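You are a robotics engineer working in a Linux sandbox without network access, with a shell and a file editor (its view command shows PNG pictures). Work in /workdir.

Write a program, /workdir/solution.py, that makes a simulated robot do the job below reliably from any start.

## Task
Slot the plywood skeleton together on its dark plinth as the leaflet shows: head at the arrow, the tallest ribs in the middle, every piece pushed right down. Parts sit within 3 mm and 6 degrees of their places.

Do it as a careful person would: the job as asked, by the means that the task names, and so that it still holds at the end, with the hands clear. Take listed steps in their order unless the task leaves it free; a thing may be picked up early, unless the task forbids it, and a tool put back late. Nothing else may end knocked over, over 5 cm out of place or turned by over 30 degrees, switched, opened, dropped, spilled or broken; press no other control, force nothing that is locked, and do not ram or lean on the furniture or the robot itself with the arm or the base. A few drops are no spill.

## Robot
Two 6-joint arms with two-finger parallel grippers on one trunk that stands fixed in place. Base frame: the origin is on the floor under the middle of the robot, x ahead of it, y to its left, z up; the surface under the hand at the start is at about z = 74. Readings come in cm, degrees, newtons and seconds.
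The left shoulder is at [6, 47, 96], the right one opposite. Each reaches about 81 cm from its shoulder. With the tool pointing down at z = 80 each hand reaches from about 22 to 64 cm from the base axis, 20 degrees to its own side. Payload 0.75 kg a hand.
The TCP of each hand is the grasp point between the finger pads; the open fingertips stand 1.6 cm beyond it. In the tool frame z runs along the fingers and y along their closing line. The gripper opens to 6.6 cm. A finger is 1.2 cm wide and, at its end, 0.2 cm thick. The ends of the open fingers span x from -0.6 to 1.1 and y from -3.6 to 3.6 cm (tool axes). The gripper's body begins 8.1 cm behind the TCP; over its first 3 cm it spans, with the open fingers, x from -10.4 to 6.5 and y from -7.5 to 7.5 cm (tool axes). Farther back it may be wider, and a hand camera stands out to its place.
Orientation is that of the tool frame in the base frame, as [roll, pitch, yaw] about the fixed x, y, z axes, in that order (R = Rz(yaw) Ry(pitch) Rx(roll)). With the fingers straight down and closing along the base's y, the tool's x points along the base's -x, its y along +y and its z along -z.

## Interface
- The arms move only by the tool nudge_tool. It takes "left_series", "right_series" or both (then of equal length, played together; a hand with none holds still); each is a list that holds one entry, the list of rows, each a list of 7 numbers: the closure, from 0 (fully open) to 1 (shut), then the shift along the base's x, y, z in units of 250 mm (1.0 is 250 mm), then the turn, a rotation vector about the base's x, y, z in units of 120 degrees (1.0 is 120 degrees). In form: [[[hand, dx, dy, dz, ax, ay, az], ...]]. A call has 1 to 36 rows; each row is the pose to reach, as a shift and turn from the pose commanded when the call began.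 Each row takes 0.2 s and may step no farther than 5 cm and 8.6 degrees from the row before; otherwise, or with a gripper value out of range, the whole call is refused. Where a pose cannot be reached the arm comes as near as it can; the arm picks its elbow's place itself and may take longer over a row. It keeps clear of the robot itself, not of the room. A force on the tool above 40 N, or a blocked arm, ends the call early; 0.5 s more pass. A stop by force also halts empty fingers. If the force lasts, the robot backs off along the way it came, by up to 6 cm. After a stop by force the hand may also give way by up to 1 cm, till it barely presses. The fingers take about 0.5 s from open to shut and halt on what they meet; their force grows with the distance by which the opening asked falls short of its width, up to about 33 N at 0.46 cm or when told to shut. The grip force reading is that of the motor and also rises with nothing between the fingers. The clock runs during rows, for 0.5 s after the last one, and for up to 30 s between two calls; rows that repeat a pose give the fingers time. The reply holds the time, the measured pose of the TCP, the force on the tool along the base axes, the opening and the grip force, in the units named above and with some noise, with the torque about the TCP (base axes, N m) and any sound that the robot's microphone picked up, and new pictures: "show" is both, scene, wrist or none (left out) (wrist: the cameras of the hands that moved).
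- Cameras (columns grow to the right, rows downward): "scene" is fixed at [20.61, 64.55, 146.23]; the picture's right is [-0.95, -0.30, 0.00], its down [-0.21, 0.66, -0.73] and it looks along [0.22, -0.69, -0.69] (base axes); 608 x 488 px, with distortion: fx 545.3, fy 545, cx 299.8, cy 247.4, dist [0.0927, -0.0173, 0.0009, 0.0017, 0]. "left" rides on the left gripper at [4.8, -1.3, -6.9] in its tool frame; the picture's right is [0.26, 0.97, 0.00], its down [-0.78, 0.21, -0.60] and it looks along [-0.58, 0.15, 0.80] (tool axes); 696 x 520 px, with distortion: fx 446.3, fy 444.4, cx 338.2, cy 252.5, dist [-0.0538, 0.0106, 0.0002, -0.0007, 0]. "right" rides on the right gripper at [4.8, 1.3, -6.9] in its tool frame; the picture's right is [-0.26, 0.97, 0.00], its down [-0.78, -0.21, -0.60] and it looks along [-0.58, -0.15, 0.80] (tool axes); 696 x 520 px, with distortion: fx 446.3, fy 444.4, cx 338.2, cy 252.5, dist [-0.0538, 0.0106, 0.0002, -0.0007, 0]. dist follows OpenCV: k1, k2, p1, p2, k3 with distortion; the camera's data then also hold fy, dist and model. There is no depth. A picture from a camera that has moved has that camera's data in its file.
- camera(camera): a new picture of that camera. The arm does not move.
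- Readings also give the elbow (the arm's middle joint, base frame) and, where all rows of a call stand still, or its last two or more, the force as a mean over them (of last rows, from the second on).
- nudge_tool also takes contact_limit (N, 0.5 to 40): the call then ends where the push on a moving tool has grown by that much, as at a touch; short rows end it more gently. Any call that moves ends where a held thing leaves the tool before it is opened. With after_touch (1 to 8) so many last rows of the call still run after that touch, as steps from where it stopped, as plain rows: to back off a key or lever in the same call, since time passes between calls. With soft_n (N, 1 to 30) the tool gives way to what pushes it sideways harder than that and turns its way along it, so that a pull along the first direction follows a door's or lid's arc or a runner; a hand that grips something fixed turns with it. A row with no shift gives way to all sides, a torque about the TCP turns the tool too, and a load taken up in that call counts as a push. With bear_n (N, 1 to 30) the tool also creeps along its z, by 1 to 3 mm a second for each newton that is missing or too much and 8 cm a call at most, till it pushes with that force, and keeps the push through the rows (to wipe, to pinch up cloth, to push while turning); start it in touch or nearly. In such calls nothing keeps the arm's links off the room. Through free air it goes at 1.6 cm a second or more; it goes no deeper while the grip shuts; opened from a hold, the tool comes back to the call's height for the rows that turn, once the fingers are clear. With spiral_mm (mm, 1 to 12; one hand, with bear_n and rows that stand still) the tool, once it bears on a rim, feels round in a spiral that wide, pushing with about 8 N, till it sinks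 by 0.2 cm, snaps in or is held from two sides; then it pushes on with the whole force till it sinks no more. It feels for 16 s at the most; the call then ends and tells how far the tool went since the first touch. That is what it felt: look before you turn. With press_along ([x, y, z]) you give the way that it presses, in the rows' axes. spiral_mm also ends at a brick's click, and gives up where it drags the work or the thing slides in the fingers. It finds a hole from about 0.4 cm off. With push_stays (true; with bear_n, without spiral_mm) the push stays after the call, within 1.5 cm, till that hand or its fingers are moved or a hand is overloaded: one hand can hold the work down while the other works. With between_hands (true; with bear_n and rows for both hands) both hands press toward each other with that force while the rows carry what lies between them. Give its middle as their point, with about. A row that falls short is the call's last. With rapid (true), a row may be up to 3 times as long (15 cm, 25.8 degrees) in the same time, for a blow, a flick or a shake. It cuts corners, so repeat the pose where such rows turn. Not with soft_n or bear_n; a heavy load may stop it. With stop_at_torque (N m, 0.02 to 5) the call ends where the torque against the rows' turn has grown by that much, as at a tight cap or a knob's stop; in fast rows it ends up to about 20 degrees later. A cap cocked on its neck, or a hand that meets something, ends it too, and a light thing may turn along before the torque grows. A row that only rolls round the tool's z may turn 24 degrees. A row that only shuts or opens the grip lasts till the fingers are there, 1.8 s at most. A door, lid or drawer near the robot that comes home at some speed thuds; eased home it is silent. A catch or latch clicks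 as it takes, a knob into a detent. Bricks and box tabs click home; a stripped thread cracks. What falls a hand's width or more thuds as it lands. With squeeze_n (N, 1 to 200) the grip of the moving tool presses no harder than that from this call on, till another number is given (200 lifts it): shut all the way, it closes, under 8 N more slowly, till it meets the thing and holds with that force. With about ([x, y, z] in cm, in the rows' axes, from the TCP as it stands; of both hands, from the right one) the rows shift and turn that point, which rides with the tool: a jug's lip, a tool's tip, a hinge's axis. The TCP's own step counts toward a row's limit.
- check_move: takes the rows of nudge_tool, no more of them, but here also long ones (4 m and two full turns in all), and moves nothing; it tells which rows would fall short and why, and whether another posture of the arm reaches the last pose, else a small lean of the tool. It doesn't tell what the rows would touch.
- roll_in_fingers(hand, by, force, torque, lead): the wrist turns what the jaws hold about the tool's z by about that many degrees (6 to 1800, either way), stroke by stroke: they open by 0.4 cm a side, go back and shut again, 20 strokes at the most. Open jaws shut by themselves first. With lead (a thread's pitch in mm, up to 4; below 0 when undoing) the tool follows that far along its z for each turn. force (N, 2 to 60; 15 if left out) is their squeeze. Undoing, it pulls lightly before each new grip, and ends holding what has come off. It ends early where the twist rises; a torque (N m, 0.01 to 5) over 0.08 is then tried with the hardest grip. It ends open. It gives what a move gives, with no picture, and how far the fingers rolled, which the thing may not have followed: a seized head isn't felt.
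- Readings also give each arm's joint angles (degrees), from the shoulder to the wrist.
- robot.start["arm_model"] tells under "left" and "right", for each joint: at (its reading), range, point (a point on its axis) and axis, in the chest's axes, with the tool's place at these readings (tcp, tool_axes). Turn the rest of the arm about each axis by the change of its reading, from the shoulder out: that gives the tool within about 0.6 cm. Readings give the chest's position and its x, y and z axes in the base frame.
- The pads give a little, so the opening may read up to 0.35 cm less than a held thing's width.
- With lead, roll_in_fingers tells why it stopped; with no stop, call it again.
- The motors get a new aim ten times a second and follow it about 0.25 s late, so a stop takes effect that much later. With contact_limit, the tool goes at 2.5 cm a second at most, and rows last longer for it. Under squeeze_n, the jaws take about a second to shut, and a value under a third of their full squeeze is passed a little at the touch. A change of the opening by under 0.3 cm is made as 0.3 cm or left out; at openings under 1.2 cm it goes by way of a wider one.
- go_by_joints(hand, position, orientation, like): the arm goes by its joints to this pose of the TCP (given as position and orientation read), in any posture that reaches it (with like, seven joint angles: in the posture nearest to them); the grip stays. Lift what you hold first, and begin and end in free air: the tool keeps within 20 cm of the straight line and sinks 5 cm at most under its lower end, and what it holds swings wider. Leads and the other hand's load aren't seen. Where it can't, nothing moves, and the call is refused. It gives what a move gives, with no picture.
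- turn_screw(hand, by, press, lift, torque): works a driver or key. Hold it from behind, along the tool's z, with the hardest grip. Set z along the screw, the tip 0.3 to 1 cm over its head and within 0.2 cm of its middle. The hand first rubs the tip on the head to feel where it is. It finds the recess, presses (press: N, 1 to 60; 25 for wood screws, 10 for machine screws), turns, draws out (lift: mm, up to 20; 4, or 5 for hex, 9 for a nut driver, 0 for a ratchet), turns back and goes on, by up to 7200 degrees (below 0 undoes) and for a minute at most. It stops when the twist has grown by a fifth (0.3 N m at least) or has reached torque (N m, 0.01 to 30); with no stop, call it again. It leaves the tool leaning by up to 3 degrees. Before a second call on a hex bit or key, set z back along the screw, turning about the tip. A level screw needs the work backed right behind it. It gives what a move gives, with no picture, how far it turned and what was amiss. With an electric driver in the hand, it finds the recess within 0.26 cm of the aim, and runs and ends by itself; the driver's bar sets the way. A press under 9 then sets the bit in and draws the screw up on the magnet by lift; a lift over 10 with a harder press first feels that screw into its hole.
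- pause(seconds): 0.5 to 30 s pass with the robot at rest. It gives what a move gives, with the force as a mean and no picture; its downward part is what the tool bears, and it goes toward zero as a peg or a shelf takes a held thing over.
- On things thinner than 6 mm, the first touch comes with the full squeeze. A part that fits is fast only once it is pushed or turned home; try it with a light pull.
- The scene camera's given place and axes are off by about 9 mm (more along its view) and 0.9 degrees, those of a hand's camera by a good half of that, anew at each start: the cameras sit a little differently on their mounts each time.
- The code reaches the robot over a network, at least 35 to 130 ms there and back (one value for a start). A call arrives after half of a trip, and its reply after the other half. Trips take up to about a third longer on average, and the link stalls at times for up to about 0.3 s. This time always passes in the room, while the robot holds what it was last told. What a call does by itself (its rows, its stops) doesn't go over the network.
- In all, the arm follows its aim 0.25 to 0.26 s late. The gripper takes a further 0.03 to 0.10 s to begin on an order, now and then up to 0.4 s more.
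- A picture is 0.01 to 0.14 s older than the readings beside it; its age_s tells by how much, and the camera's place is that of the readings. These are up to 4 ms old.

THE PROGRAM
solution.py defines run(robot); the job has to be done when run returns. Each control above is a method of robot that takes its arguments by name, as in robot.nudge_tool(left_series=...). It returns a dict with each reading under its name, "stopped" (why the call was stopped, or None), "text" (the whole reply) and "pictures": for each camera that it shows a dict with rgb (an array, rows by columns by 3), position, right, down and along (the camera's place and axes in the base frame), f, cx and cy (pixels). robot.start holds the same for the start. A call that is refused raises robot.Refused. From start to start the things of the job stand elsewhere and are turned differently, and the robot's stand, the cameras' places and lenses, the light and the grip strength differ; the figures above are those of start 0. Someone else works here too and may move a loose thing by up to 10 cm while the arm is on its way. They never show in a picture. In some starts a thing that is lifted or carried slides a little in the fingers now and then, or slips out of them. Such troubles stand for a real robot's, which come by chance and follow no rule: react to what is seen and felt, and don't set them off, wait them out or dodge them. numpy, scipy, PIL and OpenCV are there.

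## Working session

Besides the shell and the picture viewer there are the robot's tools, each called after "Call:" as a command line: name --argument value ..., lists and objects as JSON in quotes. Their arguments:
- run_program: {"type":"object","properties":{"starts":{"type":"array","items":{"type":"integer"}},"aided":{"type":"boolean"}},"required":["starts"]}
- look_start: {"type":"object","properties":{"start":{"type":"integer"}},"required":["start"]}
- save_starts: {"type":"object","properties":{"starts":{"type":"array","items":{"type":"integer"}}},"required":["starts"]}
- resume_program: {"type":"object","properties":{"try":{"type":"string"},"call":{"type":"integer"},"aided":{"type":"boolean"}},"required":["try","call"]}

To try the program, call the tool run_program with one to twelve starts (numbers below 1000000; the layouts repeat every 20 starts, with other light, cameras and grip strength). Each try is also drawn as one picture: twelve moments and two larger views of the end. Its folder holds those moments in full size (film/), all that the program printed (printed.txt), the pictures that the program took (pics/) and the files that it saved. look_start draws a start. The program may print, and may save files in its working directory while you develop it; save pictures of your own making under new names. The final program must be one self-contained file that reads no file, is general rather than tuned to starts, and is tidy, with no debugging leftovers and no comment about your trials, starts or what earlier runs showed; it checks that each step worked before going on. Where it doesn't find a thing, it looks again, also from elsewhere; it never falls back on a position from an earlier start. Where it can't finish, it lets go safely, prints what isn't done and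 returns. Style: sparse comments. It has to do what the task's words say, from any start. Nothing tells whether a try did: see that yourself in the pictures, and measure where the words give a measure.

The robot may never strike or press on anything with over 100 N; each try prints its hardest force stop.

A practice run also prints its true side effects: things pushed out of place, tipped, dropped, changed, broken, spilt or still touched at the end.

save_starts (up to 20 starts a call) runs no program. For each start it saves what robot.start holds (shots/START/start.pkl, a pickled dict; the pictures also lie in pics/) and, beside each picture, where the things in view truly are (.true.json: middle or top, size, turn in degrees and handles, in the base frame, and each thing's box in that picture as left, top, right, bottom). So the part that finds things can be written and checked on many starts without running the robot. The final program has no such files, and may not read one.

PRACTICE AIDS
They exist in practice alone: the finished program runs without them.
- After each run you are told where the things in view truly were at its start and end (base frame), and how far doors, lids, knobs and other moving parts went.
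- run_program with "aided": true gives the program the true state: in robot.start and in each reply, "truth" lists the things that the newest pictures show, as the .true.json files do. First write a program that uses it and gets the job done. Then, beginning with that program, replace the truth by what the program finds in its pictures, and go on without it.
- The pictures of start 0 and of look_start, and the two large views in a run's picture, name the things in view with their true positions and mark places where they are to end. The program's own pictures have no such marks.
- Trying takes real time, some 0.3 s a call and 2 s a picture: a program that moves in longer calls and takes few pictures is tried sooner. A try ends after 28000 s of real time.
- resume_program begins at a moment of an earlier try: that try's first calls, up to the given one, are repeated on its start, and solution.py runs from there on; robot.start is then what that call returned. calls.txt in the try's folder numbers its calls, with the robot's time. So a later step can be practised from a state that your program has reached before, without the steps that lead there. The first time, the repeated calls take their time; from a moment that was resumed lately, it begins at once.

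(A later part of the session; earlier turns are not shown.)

Call:
run_program --starts '[14]' --aided true

```text
start 14: the program ran to its end; ended at 250 s after 191 calls; force stops 0; side effects: dn back is still touched; picture: runs/007_start14/film.png
truly, at the start (base frame, cm): dark plinth middle [47.9, -4.1, 74.7], turned -90.0 degrees; pair of legs middle [34.2, 5.7, 78.0], turned -92.0 degrees; pair of legs middle [34.4, -10.5, 78.0], turned -90.0 degrees; backbone middle [58.6, 5.4, 77.0], turned -96.0 degrees; shortest rib middle [34.8, 23.7, 78.0], turned -92.0 degrees; short rib middle [34.5, -24.9, 78.9], turned -90.0 degrees; tall rib middle [34.4, 12.9, 79.8], turned -92.0 degrees; tallest rib middle [35.1, 30.9, 80.7], turned -92.0 degrees; tallest rib middle [34.4, -17.7, 80.7], turned -90.0 degrees; tall rib middle [34.5, -28.5, 79.8], turned -90.0 degrees; short rib middle [34.6, 16.5, 78.9], turned -92.0 degrees; shortest rib middle [34.3, 9.3, 78.0], turned -92.0 degrees; tail bone middle [35.0, 27.3, 76.5], turned -92.0 degrees; tail bone middle [34.5, -21.3, 76.5], turned -90.0 degrees; neck crosspiece middle [34.4, -14.1, 75.9], turned -90.0 degrees; skull half middle [34.7, 20.1, 76.3], turned -2.0 degrees
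truly, at the end (base frame, cm): dark plinth middle [47.9, -4.1, 74.7], turned -90.0 degrees; pair of legs middle [34.2, 5.7, 78.0], turned -92.0 degrees; pair of legs middle [48.0, -17.3, 75.2], turned 90.0 degrees; backbone middle [51.7, 1.6, 89.6], turned -90.0 degrees; shortest rib middle [34.8, 23.7, 78.0], turned -92.0 degrees; short rib middle [49.9, -31.7, 78.7], turned -90.0 degrees; tall rib middle [34.4, 12.9, 79.8], turned -92.0 degrees; tallest rib middle [35.1, 30.9, 80.7], turned -92.0 degrees; tallest rib middle [43.0, -27.9, 74.3], turned 89.0 degrees; tall rib middle [47.4, -32.5, 74.3], turned 96.0 degrees; short rib middle [34.6, 16.5, 78.9], turned -92.0 degrees; shortest rib middle [34.3, 9.3, 78.0], turned -92.0 degrees; tail bone middle [35.0, 27.3, 76.5], turned -92.0 degrees; tail bone middle [34.5, -21.7, 76.5], turned -90.0 degrees; neck crosspiece middle [34.4, -14.5, 75.9], turned -90.0 degrees; skull half middle [34.7, 20.1, 76.3], turned -2.0 degrees
near right 1 [-0.07  0.08 -0.22 -0.24  0.54  0.11]
at right 6 [ 0.04  0.09  0.14  0.09 -0.27 -0.1 ]
gap 1.28 [-0.08  0.05 -0.01  0.19 -0.08 -0.08]
gap 1.28
drop right 6 [ 0.28 -0.1  -0.35 -0.22  0.22 -0.07]
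over right 2 [ 0.15 -0.05  0.06  0.07  0.18  0.22]
near right 2 [-0.07 -0.09  0.24 -0.12 -0.03 -0.15]
at right 1 [ 0.01 -0.02  0.06  0.03 -0.36 -0.1 ]
gap 1.34 [ 0.02  0.01  0.17  0.12 -0.36 -0.11]
gap 1.34
drop right 3 [ 0.06  0.04 -0.15 -0.07  0.2   0.11]
over right 2 [ 0.13  0.08  0.13  0.6  -0.79  0.45]
near right 2 [-0.07 -0.05  0.14 -0.29  0.16 -0.2 ]
at right 5 [-0.08 -0.06 -0.12  0.13  0.22  0.  ]
gap 0.51 [-0.14 -0.26 -0.35 -0.24  0.43 -0.09]
gap 0.51
show right 1 [ 0.25  0.24 -0.66 -0.39 -0.08  0.07]
obs left 1 [ 0.3  -0.5   0.18  0.35 -0.1   0.49]
obs left 1 [ 0.13  0.77 -0.81  1.71  0.79  0.85]
obs left 1 [ 0.43 -0.87  1.39 -4.31 -2.66 -0.11]
obs left 1 [-0.25  0.09 -0.58  0.59  0.53  0.74]
back right 2 [-0.03  0.08  0.08 -0.07  0.2   0.16]
[ 0.   1.8 11. ] [-0.13 -0.12 -0.17 -0.25  0.14  0.11]
over right 1 [-0.02  0.15 -0.19  0.43  0.59  0.26]
near right 2 [ 0.08  0.11  0.36  0.26 -0.38 -0.1 ]
at right 3 [ 0.04  0.06  0.11  0.09 -0.14 -0.15]
gap 0.51 [ 0.08  0.14  0.12  0.2  -0.31 -0.22]
gap 0.51
show right 2 [ 0.07 -0.11 -0.05 -0.41 -0.38  0.28]
obs left 1 [ 0.48 -0.34  0.03  0.25 -0.08 -0.12]
obs left 1 [-0.17  0.79 -0.59  1.62  0.72  1.07]
obs left 2 [-0.01 -0.04  0.16 -0.73 -0.05  0.38]
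obs left 1 [-0.35  0.27 -0.47  1.31  0.64  0.41]
back right 6 [ 0.02 -0.06 -0.09 -0.11  0.16  0.1 ]
[-3.1 -1.5 20.9] [-0.51 -0.15 -0.73 -0.42  0.97 -0.18]
[('tail bone', [35.0, 27.3, 76.5], -92.0, 0), ('tail bone', [34.5, -21.7, 76.5], -90.0, 0), ('skull half', [34.7, 20.1, 76.3], -2.0, 0)]
obs right 1 [ 0.29  0.38 -0.37 -0.76 -0.56  0.95]
over left 2 [-0.14  0.07  0.06 -0.03 -0.12 -0.12]
near left 2 [ 0.15 -0.11  0.38 -0.26 -0.32 -0.21]
at left 1 [ 0.    0.    0.02 -0.17 -0.11  0.02]
gap 0.54 [-0.07  0.15 -0.19  0.18  0.02  0.03]
[('backbone', [58.5, 5.3, 77.2], -97.0, 9)]
[('backbone', [55.5, 5.5, 91.3], -96.0, 10)]
show left 1 [-0.16 -0.05 -0.17 -0.13  0.12  0.39]
obs right 1 [-0.07 -0.58  0.14  0.25  0.02 -0.02]
obs right 1 [-0.18  0.01  0.31 -0.43  0.07  0.03]
obs right 1 [ 0.25  0.08 -0.23  0.71  0.24  0.25]
obs right 1 [-0.06 -0.27 -0.58 -1.27  0.62 -0.13]
obs right 1 [ 0.27  0.15  0.22 -0.18 -0.64  0.29]
show left 1 [ 0.34 -0.18  0.13  0.34 -0.33 -0.08]
obs right 1 [-0.23  0.68 -0.3   1.03  1.31  0.02]
[('backbone', [51.7, 1.6, 89.6], -90.0, 1)]
```

```bash
cd /workdir; grep -v '^obs\|^show\|^over\|^near\|^drop' runs/007_start14/printed.txt | cut -c1-220 | head -70
```

```text
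park left 1 [ 0.45 -0.11  0.25 -0.05 -2.19  0.2 ]
at right 4 [ 0.03  0.03  0.    0.36 -0.24  0.13]
gap 0.54 [-0.03 -0.05 -0.1   0.36  0.04  0.33]
gap 0.54
spiral None
w: [22.3, 32.41, 117.4]
right_position: [48.4, -14.5, 81.51]
right_orientation: [179.9, 14.3, 176.8]
right_contact_force: [-6.0, -4.0, 9.3]
right_mean force: [0.88, 1.38, 11.05]
right_moment: [0.41, -0.28, -0.04]
right_finger_gap: 0.61
right_grasp_force: 23.8
right_joint angles: [41.1, 39.2, 0.0, 79.9, -12.6, 51.1, 51.3]
right_elbow: [23.8, -31.51, 115.5]
right joints allow a turn about the tool's z of: [120.0, -220.0]
the right tool went since the first touch: [0.34, -0.89, -0.23]
chest position: [0.01, 0.01, 95.99]
chest axes: [[1.0, 0.0, 0.0001], [0.0, 1.0, -0.0001], [-0.0001, 0.0001, 1.0]]
[-0.46  0.65  0.55 -1.43  1.5   0.67]
[('dark plinth', [47.9, -4.1, 74.7], -90.0, 0), ('pair of legs', [34.2, 5.7, 78.0], -92.0, 0), ('pair of legs', [48.4, -13.6, 78.9], -93.0, 6)]
[('dark plinth', [47.9, -4.1, 74.7], -90.0, 0), ('pair of legs', [34.2, 5.7, 78.0], -92.0, 0), ('pair of legs', [48.0, -17.3, 75.2], 90.0, 104)]
at right 2 [ 0.09 -0.04  0.06 -0.28 -0.09 -0.01]
gap 1.28 [ 0.    0.05  0.13 -0.38  0.02  0.09]
gap 1.28
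at right 6 [ 0.04  0.09  0.14  0.09 -0.27 -0.1 ]
gap 1.28 [-0.08  0.05 -0.01  0.19 -0.08 -0.08]
gap 1.28
at right 1 [ 0.01 -0.02  0.06  0.03 -0.36 -0.1 ]
gap 1.34 [ 0.02  0.01  0.17  0.12 -0.36 -0.11]
gap 1.34
at right 5 [-0.08 -0.06 -0.12  0.13  0.22  0.  ]
gap 0.51 [-0.14 -0.26 -0.35 -0.24  0.43 -0.09]
gap 0.51
back right 2 [-0.03  0.08  0.08 -0.07  0.2   0.16]
[ 0.   1.8 11. ] [-0.13 -0.12 -0.17 -0.25  0.14  0.11]
at right 3 [ 0.04  0.06  0.11  0.09 -0.14 -0.15]
gap 0.51 [ 0.08  0.14  0.12  0.2  -0.31 -0.22]
gap 0.51
back right 6 [ 0.02 -0.06 -0.09 -0.11  0.16  0.1 ]
[-3.1 -1.5 20.9] [-0.51 -0.15 -0.73 -0.42  0.97 -0.18]
[('tail bone', [35.0, 27.3, 76.5], -92.0, 0), ('tail bone', [34.5, -21.7, 76.5], -90.0, 0), ('skull half', [34.7, 20.1, 76.3], -2.0, 0)]
at left 1 [ 0.    0.    0.02 -0.17 -0.11  0.02]
gap 0.54 [-0.07  0.15 -0.19  0.18  0.02  0.03]
[('backbone', [58.5, 5.3, 77.2], -97.0, 9)]
[('backbone', [55.5, 5.5, 91.3], -96.0, 10)]
[('backbone', [51.7, 1.6, 89.6], -90.0, 1)]
```

```bash
cd /workdir; ls; ls dev runs; wc -l dev/*.py
```

```text
dev
pics
runs
shots
solution.py
start0
tmp
dev:
arm1.py
base.py
cal14.py
e1.py
e2.py
e3.py
e4.py
e5.py
fingerfit.py
fric0.py
kin.py
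kinfit0.py
models0.py
sheet.py
vis0.py

runs:
002_start4
003_start0
004_start14
005_start14
005_start9
006_start14
007_start14
   80 dev/arm1.py
   40 dev/base.py
    1 dev/cal14.py
   11 dev/e1.py
   23 dev/e2.py
   41 dev/e3.py
   39 dev/e4.py
   46 dev/e5.py
   67 dev/fingerfit.py
   13 dev/fric0.py
   29 dev/kin.py
   23 dev/kinfit0.py
    7 dev/models0.py
   13 dev/sheet.py
  149 dev/vis0.py
  582 total
```

```bash
cd /workdir; cat dev/vis0.py dev/models0.py dev/arm1.py dev/cal14.py dev/sheet.py
```

```text
import numpy as np, cv2
from scipy.spatial.transform import Rotation as Rot
def rv(v): return cv2.Rodrigues(np.radians(np.array(v,float)))[0]
def logr(R): return np.degrees(Rot.from_matrix(R).as_rotvec())
def rz(a): return rv([0, 0, a])
def ry(a): return rv([0, a, 0])
def rx(a): return rv([a, 0, 0])
def pose(p=(0,0,0),R=None):
    T=np.eye(4);T[:3,3]=p
    if R is not None:T[:3,:3]=R
    return T
def inv(T): return pose(-T[:3,:3].T@T[:3,3],T[:3,:3].T)
def app(T,P): return np.asarray(P)@T[:3,:3].T+T[:3,3]
def twist(d): return pose(d[:3],rv(d[3:]))
def untwist(T): return np.r_[T[:3,3],logr(T[:3,:3])]

class Solid:
    def __init__(s): s.faces=[];s.E=[];s.meta=[]
    def prism(s,poly,lo,hi,axes,kind,tag=None):
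        poly=np.array(poly,float);M=np.eye(3)[list(axes)];n=len(poly)
        sg=np.sign(np.sum(poly[:,0]*np.roll(poly[:,1],-1)-poly[:,1]*np.roll(poly[:,0],-1)))
        A=np.c_[poly,np.full(n,lo)]@M;B=np.c_[poly,np.full(n,hi)]@M
        d=np.roll(poly,-1,0)-poly;N=np.c_[d[:,1],-d[:,0],np.zeros(n)]@M*sg;N/=np.linalg.norm(N,axis=1)[:,None]
        s.faces+=[(A,-M[2],kind),(B,M[2],kind)]
        for i in range(n):
            j=(i+1)%n
            s.faces.append((np.array([A[i],A[j],B[j],B[i]]),N[i],kind))
            s.E+=[(A[i],A[j],N[i],-M[2]),(B[i],B[j],N[i],M[2])];s.meta+=[(tag,i,j),(tag,i,j)]
            if N[i]@N[i-1]<0.9: s.E.append((A[i],B[i],N[i],N[i-1]));s.meta.append((tag,i,i))
        return s
    def decal(s,poly,h,axes,kind,tag=None,sg=1):
        M=np.eye(3)[list(axes)];A=np.c_[np.array(poly,float),np.full(len(poly),h)]@M
        s.faces.append((A+sg*0.003*M[2],sg*M[2],kind))
        for i in range(len(A)):
            s.E.append((A[i],A[(i+1)%len(A)],sg*M[2],sg*M[2]));s.meta.append((tag,i,(i+1)%len(A)))
        return s
def rect(x,y,w,h): return [(x-w/2,y-h/2),(x+w/2,y-h/2),(x+w/2,y+h/2),(x-w/2,y+h/2)]

class View:
    def __init__(s,p):
        s.K=np.array([[p['f'],0,p['cx']],[0,p['fy'],p['cy']],[0,0,1]])
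        s.h,s.w=p['rgb'].shape[:2]
        mx,my=cv2.initUndistortRectifyMap(s.K,np.array(p['dist'],float),None,s.K,(s.w,s.h),cv2.CV_32FC1)
        s.rgb=cv2.remap(p['rgb'],mx,my,cv2.INTER_CUBIC,borderMode=cv2.BORDER_REPLICATE)
        s.im=cv2.GaussianBlur(s.rgb.astype(np.float32),(0,0),0.7)
        s.T0=pose(p['position'],Rot.from_matrix(np.c_[p['right'],p['down'],p['along']]).as_matrix());s.T=s.T0.copy()
    def pix(s,C): return C[...,:2]/C[...,2:]*s.K[[0,1],[0,1]]+s.K[:2,2]
    def render(s,items):
        Z=np.zeros((s.h,s.w),np.float32);ID=np.full((s.h,s.w),-1,np.int32);info=[]
        Ki=np.linalg.inv(s.K)
        for b,(sol,T) in enumerate(items):
            M=inv(s.T)@T
            for V,n,kind in sol.faces:
                C=app(M,V);n=M[:3,:3]@n;d=n@C[0]
                if d>-1e-3 or C[:,2].max()<1:continue
                if C[:,2].min()<1:
                    o=[]
                    for a,c in zip(C,np.roll(C,-1,0)):
                        if a[2]>=1:o.append(a)
                        if (a[2]>=1)!=(c[2]>=1):o.append(a+(c-a)*(1-a[2])/(c[2]-a[2]))
                    C=np.array(o)
                u=s.pix(C);x0,y0=np.maximum(u.min(0),0).astype(int);x1,y1=np.minimum(u.max(0)+2,(s.w,s.h)).astype(int)
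                if x1<=x0 or y1<=y0:continue
                m=np.zeros((y1-y0,x1-x0),np.uint8);cv2.fillPoly(m,[np.round((u-(x0,y0))*16).astype(np.int32)],1,shift=4)
                a=n@Ki/d;z=np.minimum(a[0]*np.arange(x0,x1)[None]+a[1]*np.arange(y0,y1)[:,None]+a[2],1/C[:,2].min())
                m=(m>0)&(z>Z[y0:y1,x0:x1]);Z[y0:y1,x0:x1][m]=z[m];ID[y0:y1,x0:x1][m]=len(info);info.append((b,kind))
        s.Z,s.ID,s.info=Z,ID,info
    def samples(s,sol,T,step=4):
        E=np.array(sol.E);M=inv(s.T)@T;eye=inv(M)[:3,3]
        f1=((eye-E[:,0])*E[:,2]).sum(1)>0;f2=((eye-E[:,0])*E[:,3]).sum(1)>0
        dist=np.linalg.norm((E[:,0]+E[:,1])/2-eye,axis=1)
        n=np.where(f1|f2,np.clip(np.linalg.norm(E[:,1]-E[:,0],axis=1)/dist*s.K[0,0]/step,1,80),0).astype(int)
        e=np.repeat(np.arange(len(E)),n);t=(np.arange(n.sum())-np.repeat(np.cumsum(n)-n,n)+.5)/n[e]
        D=E[e,1]-E[e,0];P=E[e,0]+t[:,None]*D;C=app(M,P);C[:,2]=np.maximum(C[:,2],.5);u=s.pix(C)
        g=s.pix(C+1e-3*D@M[:3,:3].T)-u;ln=np.linalg.norm(g,axis=1)+1e-9;g/=ln[:,None];N=np.c_[-g[:,1],g[:,0]]
        ok=(C[:,2]>1.5)&(u>6).all(1)&(u<(s.w-7,s.h-7)).all(1)&(ln*1e3*np.minimum(t,1-t)>1.8)
        at=lambda B,k:B[tuple(np.clip(np.round(u+k*N).astype(int),0,(s.w-1,s.h-1)).T[::-1])]
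        zf=np.minimum(np.minimum(at(s.Z,0),at(s.Z,1)),at(s.Z,-1))
        ok&=(zf*(C[:,2]-0.25)<1)&(at(s.ID,1.6)!=at(s.ID,-1.6))&(at(s.ID,1.6)==at(s.ID,3.2))&(at(s.ID,-1.6)==at(s.ID,-3.2))
        return P[ok],u[ok],N[ok],e[ok],t[ok]
    def profile(s,u,N,R):
        k=np.arange(-R-1,R+2,dtype=np.float32);G=np.c_[N[:,1],-N[:,0]];o=0
        for a in(-1,0,1):
            X=(u+a*G)[:,None]+k[None,:,None]*N[:,None];X=X.astype(np.float32)
            o=o+cv2.remap(s.im,X[...,0],X[...,1],cv2.INTER_LINEAR,borderMode=cv2.BORDER_REPLICATE)/3
        return o
    def edges(s,u,N,R):
        if len(u)==0: return np.zeros(0),np.zeros(0)
        p=s.profile(u,N,R+1);g=np.linalg.norm(p[:,2:]-p[:,:-2],axis=2)/2
        c=g[:,1:-1];k=np.arange(-R,R+1)
        sc=np.where((c>=g[:,:-2])&(c>=g[:,2:]),np.minimum(c,8),0)*np.exp(-.5*(k/(.7*R))**2)
        i=sc.argmax(1);r=np.arange(len(u));a,b,c=g[r,i],g[r,i+1],g[r,i+2]
        off=k[i]+np.clip(.5*(a-c)/np.minimum(a-2*b+c,-1e-6),-.6,.6)
        return off,np.clip((b-1.5)/4,0,1)*(sc.max(1)>0)
    def jac(s,C,N):
        f=s.K[[0,1],[0,1]];g=N*f/C[:,2:];g=np.c_[g,-(g*C[:,:2]).sum(1)/C[:,2]]
        return g
    def draw(s,items,scale=1,col=(0,255,255)):
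        s.render(items);im=cv2.resize(s.rgb,None,fx=scale,fy=scale,interpolation=cv2.INTER_CUBIC)
        for sol,T in items:
            u=s.samples(sol,T,3)[1]
            for x,y in np.round((u+.5)*scale-.5).astype(int): im[y,x]=col
        return im
    def rectify(s,T,x0,x1,y0,y1,axes,h,ppc):
        X,Y=np.meshgrid(np.arange(x0,x1,1/ppc),np.arange(y1,y0,-1/ppc))
        P=np.stack([X,Y,np.full_like(X,h)],-1)@np.eye(3)[list(axes)]
        u=s.pix(app(inv(s.T)@T,P)).astype(np.float32)
        return cv2.remap(s.rgb,u[...,0],u[...,1],cv2.INTER_CUBIC)

def fit_cam(v,items,use,Rs=(30,20,12,8,5,3,3),sig=(1.5,1.5,1.5,4,4,4)):
    T0=v.T.copy()
    for R in Rs:
        v.render(items);PW=[];NN=[];TG=[];W=[]
        for b in use:
            P,u,N,_,_=v.samples(*items[b]);off,w=v.edges(u,N,R)
            PW.append(app(items[b][1],P));NN.append(N);TG.append((u*N).sum(1)+off);W.append(w)
        PW,N,TG,W=map(np.concatenate,(PW,NN,TG,W))
        if len(W)<10: return 0,0,0
        for it in range(6):
            C=app(inv(v.T),PW);r=TG-(v.pix(C)*N).sum(1);g=v.jac(C,N)
            J=-np.c_[g,np.cross(C,g)*np.pi/180];c=max(.6,R/(1.5+it));w=W/(1+(r/c)**2)**2/c**2
            L=np.diag(1/np.array(sig)**2)
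            d=np.linalg.solve(J.T@(J*w[:,None])+L,J.T@(w*r)-L@untwist(inv(T0)@v.T));v.T=v.T@twist(d)
    v.cov=np.linalg.inv(J.T@(J*w[:,None])+L)
    inl=(np.abs(r)<1)&(W>.3)
    return len(r),inl.sum(),np.sqrt(np.mean(r[inl]**2)) if inl.any() else 9
def grid(im,x0,y1,ppc,step=1.0):
    im=im.copy();h,w=im.shape[:2];o=im.copy()
    for x in np.arange(np.ceil(x0/step)*step,x0+w/ppc,step):
        X=int(round((x-x0)*ppc));cv2.line(o,(X,0),(X,h),(0,255,255),1);cv2.putText(im,'%g'%x,(X+2,12),0,.4,(255,255,255));cv2.putText(o,'%g'%x,(X+2,12),0,.4,(255,255,255))
    for y in np.arange(np.floor(y1/step)*step,y1-h/ppc,-step):
        Y=int(round((y1-y)*ppc));cv2.line(o,(0,Y),(w,Y),(0,255,255),1);cv2.putText(im,'%g'%y,(2,Y-2),0,.4,(255,255,255));cv2.putText(o,'%g'%y,(2,Y-2),0,.4,(255,255,255))
    return cv2.addWeighted(im,.65,o,.35,0)

def coarse(v,items,use,R=40):
    v.render(items);S=[v.samples(*items[b],step=5) for b in use]
    u=np.concatenate([s[1] for s in S]);N=np.concatenate([s[2] for s in S])
    if len(u)<10:return
    im=cv2.GaussianBlur(v.im,(0,0),1.5);gx=cv2.Sobel(im,-1,1,0)/8;gy=cv2.Sobel(im,-1,0,1)/8
    b=np.round(np.arctan2(N[:,1],N[:,0])/np.pi*8).astype(int)%8;sc=0
    for k in range(8):
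        c,s=np.cos(k*np.pi/8),np.sin(k*np.pi/8)
        g=np.linalg.norm(c*gx+s*gy,axis=2);t=np.linalg.norm(c*gy-s*gx,axis=2)
        g=np.pad(cv2.dilate(np.clip(g-t,0,3),np.ones((3,3))),R)
        for x,y in np.round(u[b==k]).astype(int): sc=sc+g[y:y+2*R+1,x:x+2*R+1]
    y,x=np.unravel_index(sc.argmax(),sc.shape);d=np.array([x-R,y-R])
    a=np.r_[(u.mean(0)-v.K[:2,2])/v.K[0,0],1];c=a+np.r_[d/v.K[0,0],0]
    w=np.cross(c,a)/np.linalg.norm(a)/np.linalg.norm(c)
    v.T=v.T@twist(np.r_[0,0,0,np.degrees(w)])
from vis0 import *
def plinth():
    pl=Solid().prism(rect(0,0,22.4,10.8),0,1.4,(0,1,2),1)
    for x in(-9,9):
        for y in(-3.4,3.4): pl.decal(rect(x,y,.64,1.42),1.4,(0,1,2),2)
    pl.decal([(-7.4,-4),(-5.15,-4.92),(-5.15,-3.08)],1.4,(0,1,2),3)
    return pl
import pickle
LOG = []
def save(): pickle.dump(LOG, open('log.pkl', 'wb'))
DOWN = np.diag([-1.0, 1.0, -1.0])
J = [0, 1, 3, 4, 5, 6]
TIP = pose((0.39, 0, 1.52))
np.set_printoptions(precision=2, suppress=True, linewidth=170)
class Arm:
    def __init__(s, robot, side, cal):
        s.robot, s.side, s.sg, s.grip = robot, side, 1 if side == 'left' else -1, 0.0
        m = robot.start['arm_model'][side]; c = np.array(robot.start['chest position'])
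        s.q0 = np.array(m['at'])[J]; s.lim = np.array(m['range'])[J]
        s.pt = np.array(m['point'])[J] + c; a = np.array(m['axis'])[J]; s.ax = a / np.linalg.norm(a, axis=1)[:, None]
        s.T0 = pose(np.array(m['tcp']) + c, Rot.from_matrix(np.array(m['tool_axes']).T).as_matrix())
        s.q = s.q0.copy(); s.qc = s.q0.copy(); s.slack = np.full(6, .5); s.cal = cal
        s.take(robot.start)
    def fk(s, q):
        R = np.eye(3); t = np.zeros(3); A = []; P = []
        for a, p, d in zip(s.ax, s.pt, q - s.q0):
            A.append(R @ a); P.append(R @ p + t); r = rv(a * d); t = t + R @ (p - r @ p); R = R @ r
        T = pose(t, R) @ s.T0; A = np.array(A)
        return T, np.vstack([np.cross(A, T[:3, 3] - np.array(P)).T * np.pi / 180, A.T])
    def true(s, q):
        T, Jm = s.fk(q); x = s.cal
        return twist(x[12:18]) @ s.fk(q + x[:6] - x[6:12] * Jm[2] * 180 / np.pi / 40)[0] @ TIP
    def ik(s, T, q, real=True):
        q = q.copy(); W = np.array([1, 1, 1, .35, .35, .35])
        for i in range(60):
            B, Jm = s.fk(q)
            if real: B = s.true(q)
            e = np.r_[T[:3, 3] - B[:3, 3], logr(T[:3, :3] @ B[:3, :3].T)] * W
            if np.linalg.norm(e) < 2e-3: break
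            Jm = Jm * W[:, None]; d = np.linalg.solve(Jm.T @ Jm + 1e-4 * np.eye(6), Jm.T @ e)
            q = np.clip(q + d * min(1, 10 / np.abs(d).max()), s.lim[:, 0], s.lim[:, 1])
        s.miss = np.linalg.norm(e)
        return q
    def take(s, r):
        s.r = r
        s.read = pose(r[s.side + '_position'], Rot.from_euler('xyz', r[s.side + '_orientation'], degrees=True).as_matrix())
        s.q = s.ik(s.read, np.array(r[s.side + '_joint angles'])[J], False)
        s.gap = r[s.side + '_finger_gap']; s.f = np.array(r[s.side + '_contact_force']); s.T = s.true(s.q)
    def band(s):
        return np.array([.15, 2.0 * abs(s.fk(s.q)[1][2, 1]) , .4, .2, .2, .1])
    def play(s, Q, tag='', **kw):
        C = s.fk(s.qc)[0]; rows = []
        for q in Q:
            T = s.fk(q)[0]
            rows.append([float(x) for x in [s.grip, *((T[:3, 3] - C[:3, 3]) / 25), *(logr(T[:3, :3] @ C[:3, :3].T) / 120)]])
        q0, qc0 = s.q, s.qc
        r = s.robot.nudge_tool(**{s.side + '_series': [rows]}, **kw); s.take(r); s.qc = Q[-1].copy()
        s.slack = np.clip(s.slack + (s.qc - qc0 - s.q + q0) / s.band(), 0, 1)
        moved = np.abs(s.q - q0) > .12
        s.slack[moved] = (s.q > q0)[moved]
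        if r['stopped'] or 'bear_n' in kw: print(tag, r['stopped']); s.qc = s.q.copy(); s.slack[:] = .5
        LOG.append(dict(tag=tag, side=s.side, qc=s.qc.copy(), q=s.q.copy(), r=r, kw=kw))
        return r
    def line(s, T, step=2.5, turn=5.0, hold=0, tag='', **kw):
        A = s.T; d = T[:3, 3] - A[:3, 3]; w = logr(T[:3, :3] @ A[:3, :3].T)
        n = int(max(1, np.ceil(np.linalg.norm(d) / step), np.ceil(np.linalg.norm(w) / turn)))
        q = s.q; lag = s.qc - s.q; slack = s.slack.copy(); Q = []; band = s.band()
        for i in range(1, n + 1):
            q1 = s.ik(pose(A[:3, 3] + d * i / n, rv(w * i / n) @ A[:3, :3]), q)
            new = np.where(np.abs(q1 - q) > .06, q1 > q, slack)
            lag = lag + (new - slack) * band; slack = new; q = q1; Q.append(q + lag)
        if s.miss > .05: print(tag, 'out of reach', s.miss)
        Q += [Q[-1]] * hold
        while len(Q) > 36: s.play(Q[:30], tag); Q = Q[30:]
        return s.play(Q, tag, **kw)
    def err(s, T): return np.r_[T[:3, 3] - s.T[:3, 3], logr(T[:3, :3] @ s.T[:3, :3].T)]
    def go(s, T, tol=.1, tries=6, tag='', **kw):
        for i in range(tries):
            s.line(T, tag=tag, **kw); e = s.err(T)
            if np.linalg.norm(e[:2]) < tol and abs(e[2]) < 2 * tol and np.linalg.norm(e[3:]) < 8 * tol: break
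        print(tag, s.side, i + 1, e)
    def jaws(s, gap, tag='jaws', **kw):
        s.grip = float(np.clip(1 - gap / 6.6, 0, 1)); return s.play([s.qc] * 5, tag, **kw)
    def look(s, tag='', cam=None):
        r = s.robot.camera(camera=cam or s.side); LOG.append(dict(tag=tag, side=cam or s.side, r=r, q=s.q.copy(), state=s.r)); return r
def hand(p, yaw, tilt): return pose(p, rz(yaw) @ ry(-tilt) @ DOWN)
def up(T, h): return pose((0, 0, h)) @ T
CAL = {'right': np.array([1.139, 0.36, -1.6, -0.565, -2.712, -1.462, 0.0, -0.142, 1.862, -0.698, -1.028, 0.0, -0.026, -0.044, -0.05, 0.005, -0.0, -0.902, 0.041, -0.02, 0.012, -0.098, 0.024, 0.014]), 'left': np.array([-0.023, -0.173, 0.39, -0.902, 0.596, 1.393, 0.0, 0.031, -0.4, -0.27, -0.569, 0.002, -0.015, -0.183, -0.032, 0.008, 0.003, -0.263, -0.041, 0.018, 0.108, -0.015, -0.053, -0.036])}
import sys,pickle,numpy as np,cv2
def pics(run,tag=None,side=None):
    out=[]
    for e in pickle.load(open(run+'/log.pkl','rb')):
        for c,p in e['r'].get('pictures',{}).items():
            if (tag is None or e['tag']==tag) and (side is None or c==side): out.append((e,c,p))
    return out
def sheet(ims,path,cols=3,scale=1.0,rot=False):
    ims=[cv2.resize(i[::-1,::-1] if rot else i,None,fx=scale,fy=scale,interpolation=cv2.INTER_AREA if scale<1 else cv2.INTER_CUBIC) for i in ims]
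    h=max(i.shape[0] for i in ims);w=max(i.shape[1] for i in ims)
    W=np.zeros((h*((len(ims)+cols-1)//cols),w*cols,3),np.uint8)
    for k,i in enumerate(ims): W[h*(k//cols):h*(k//cols)+i.shape[0],w*(k%cols):w*(k%cols)+i.shape[1]]=i
    cv2.imwrite(path,W[...,::-1])
```

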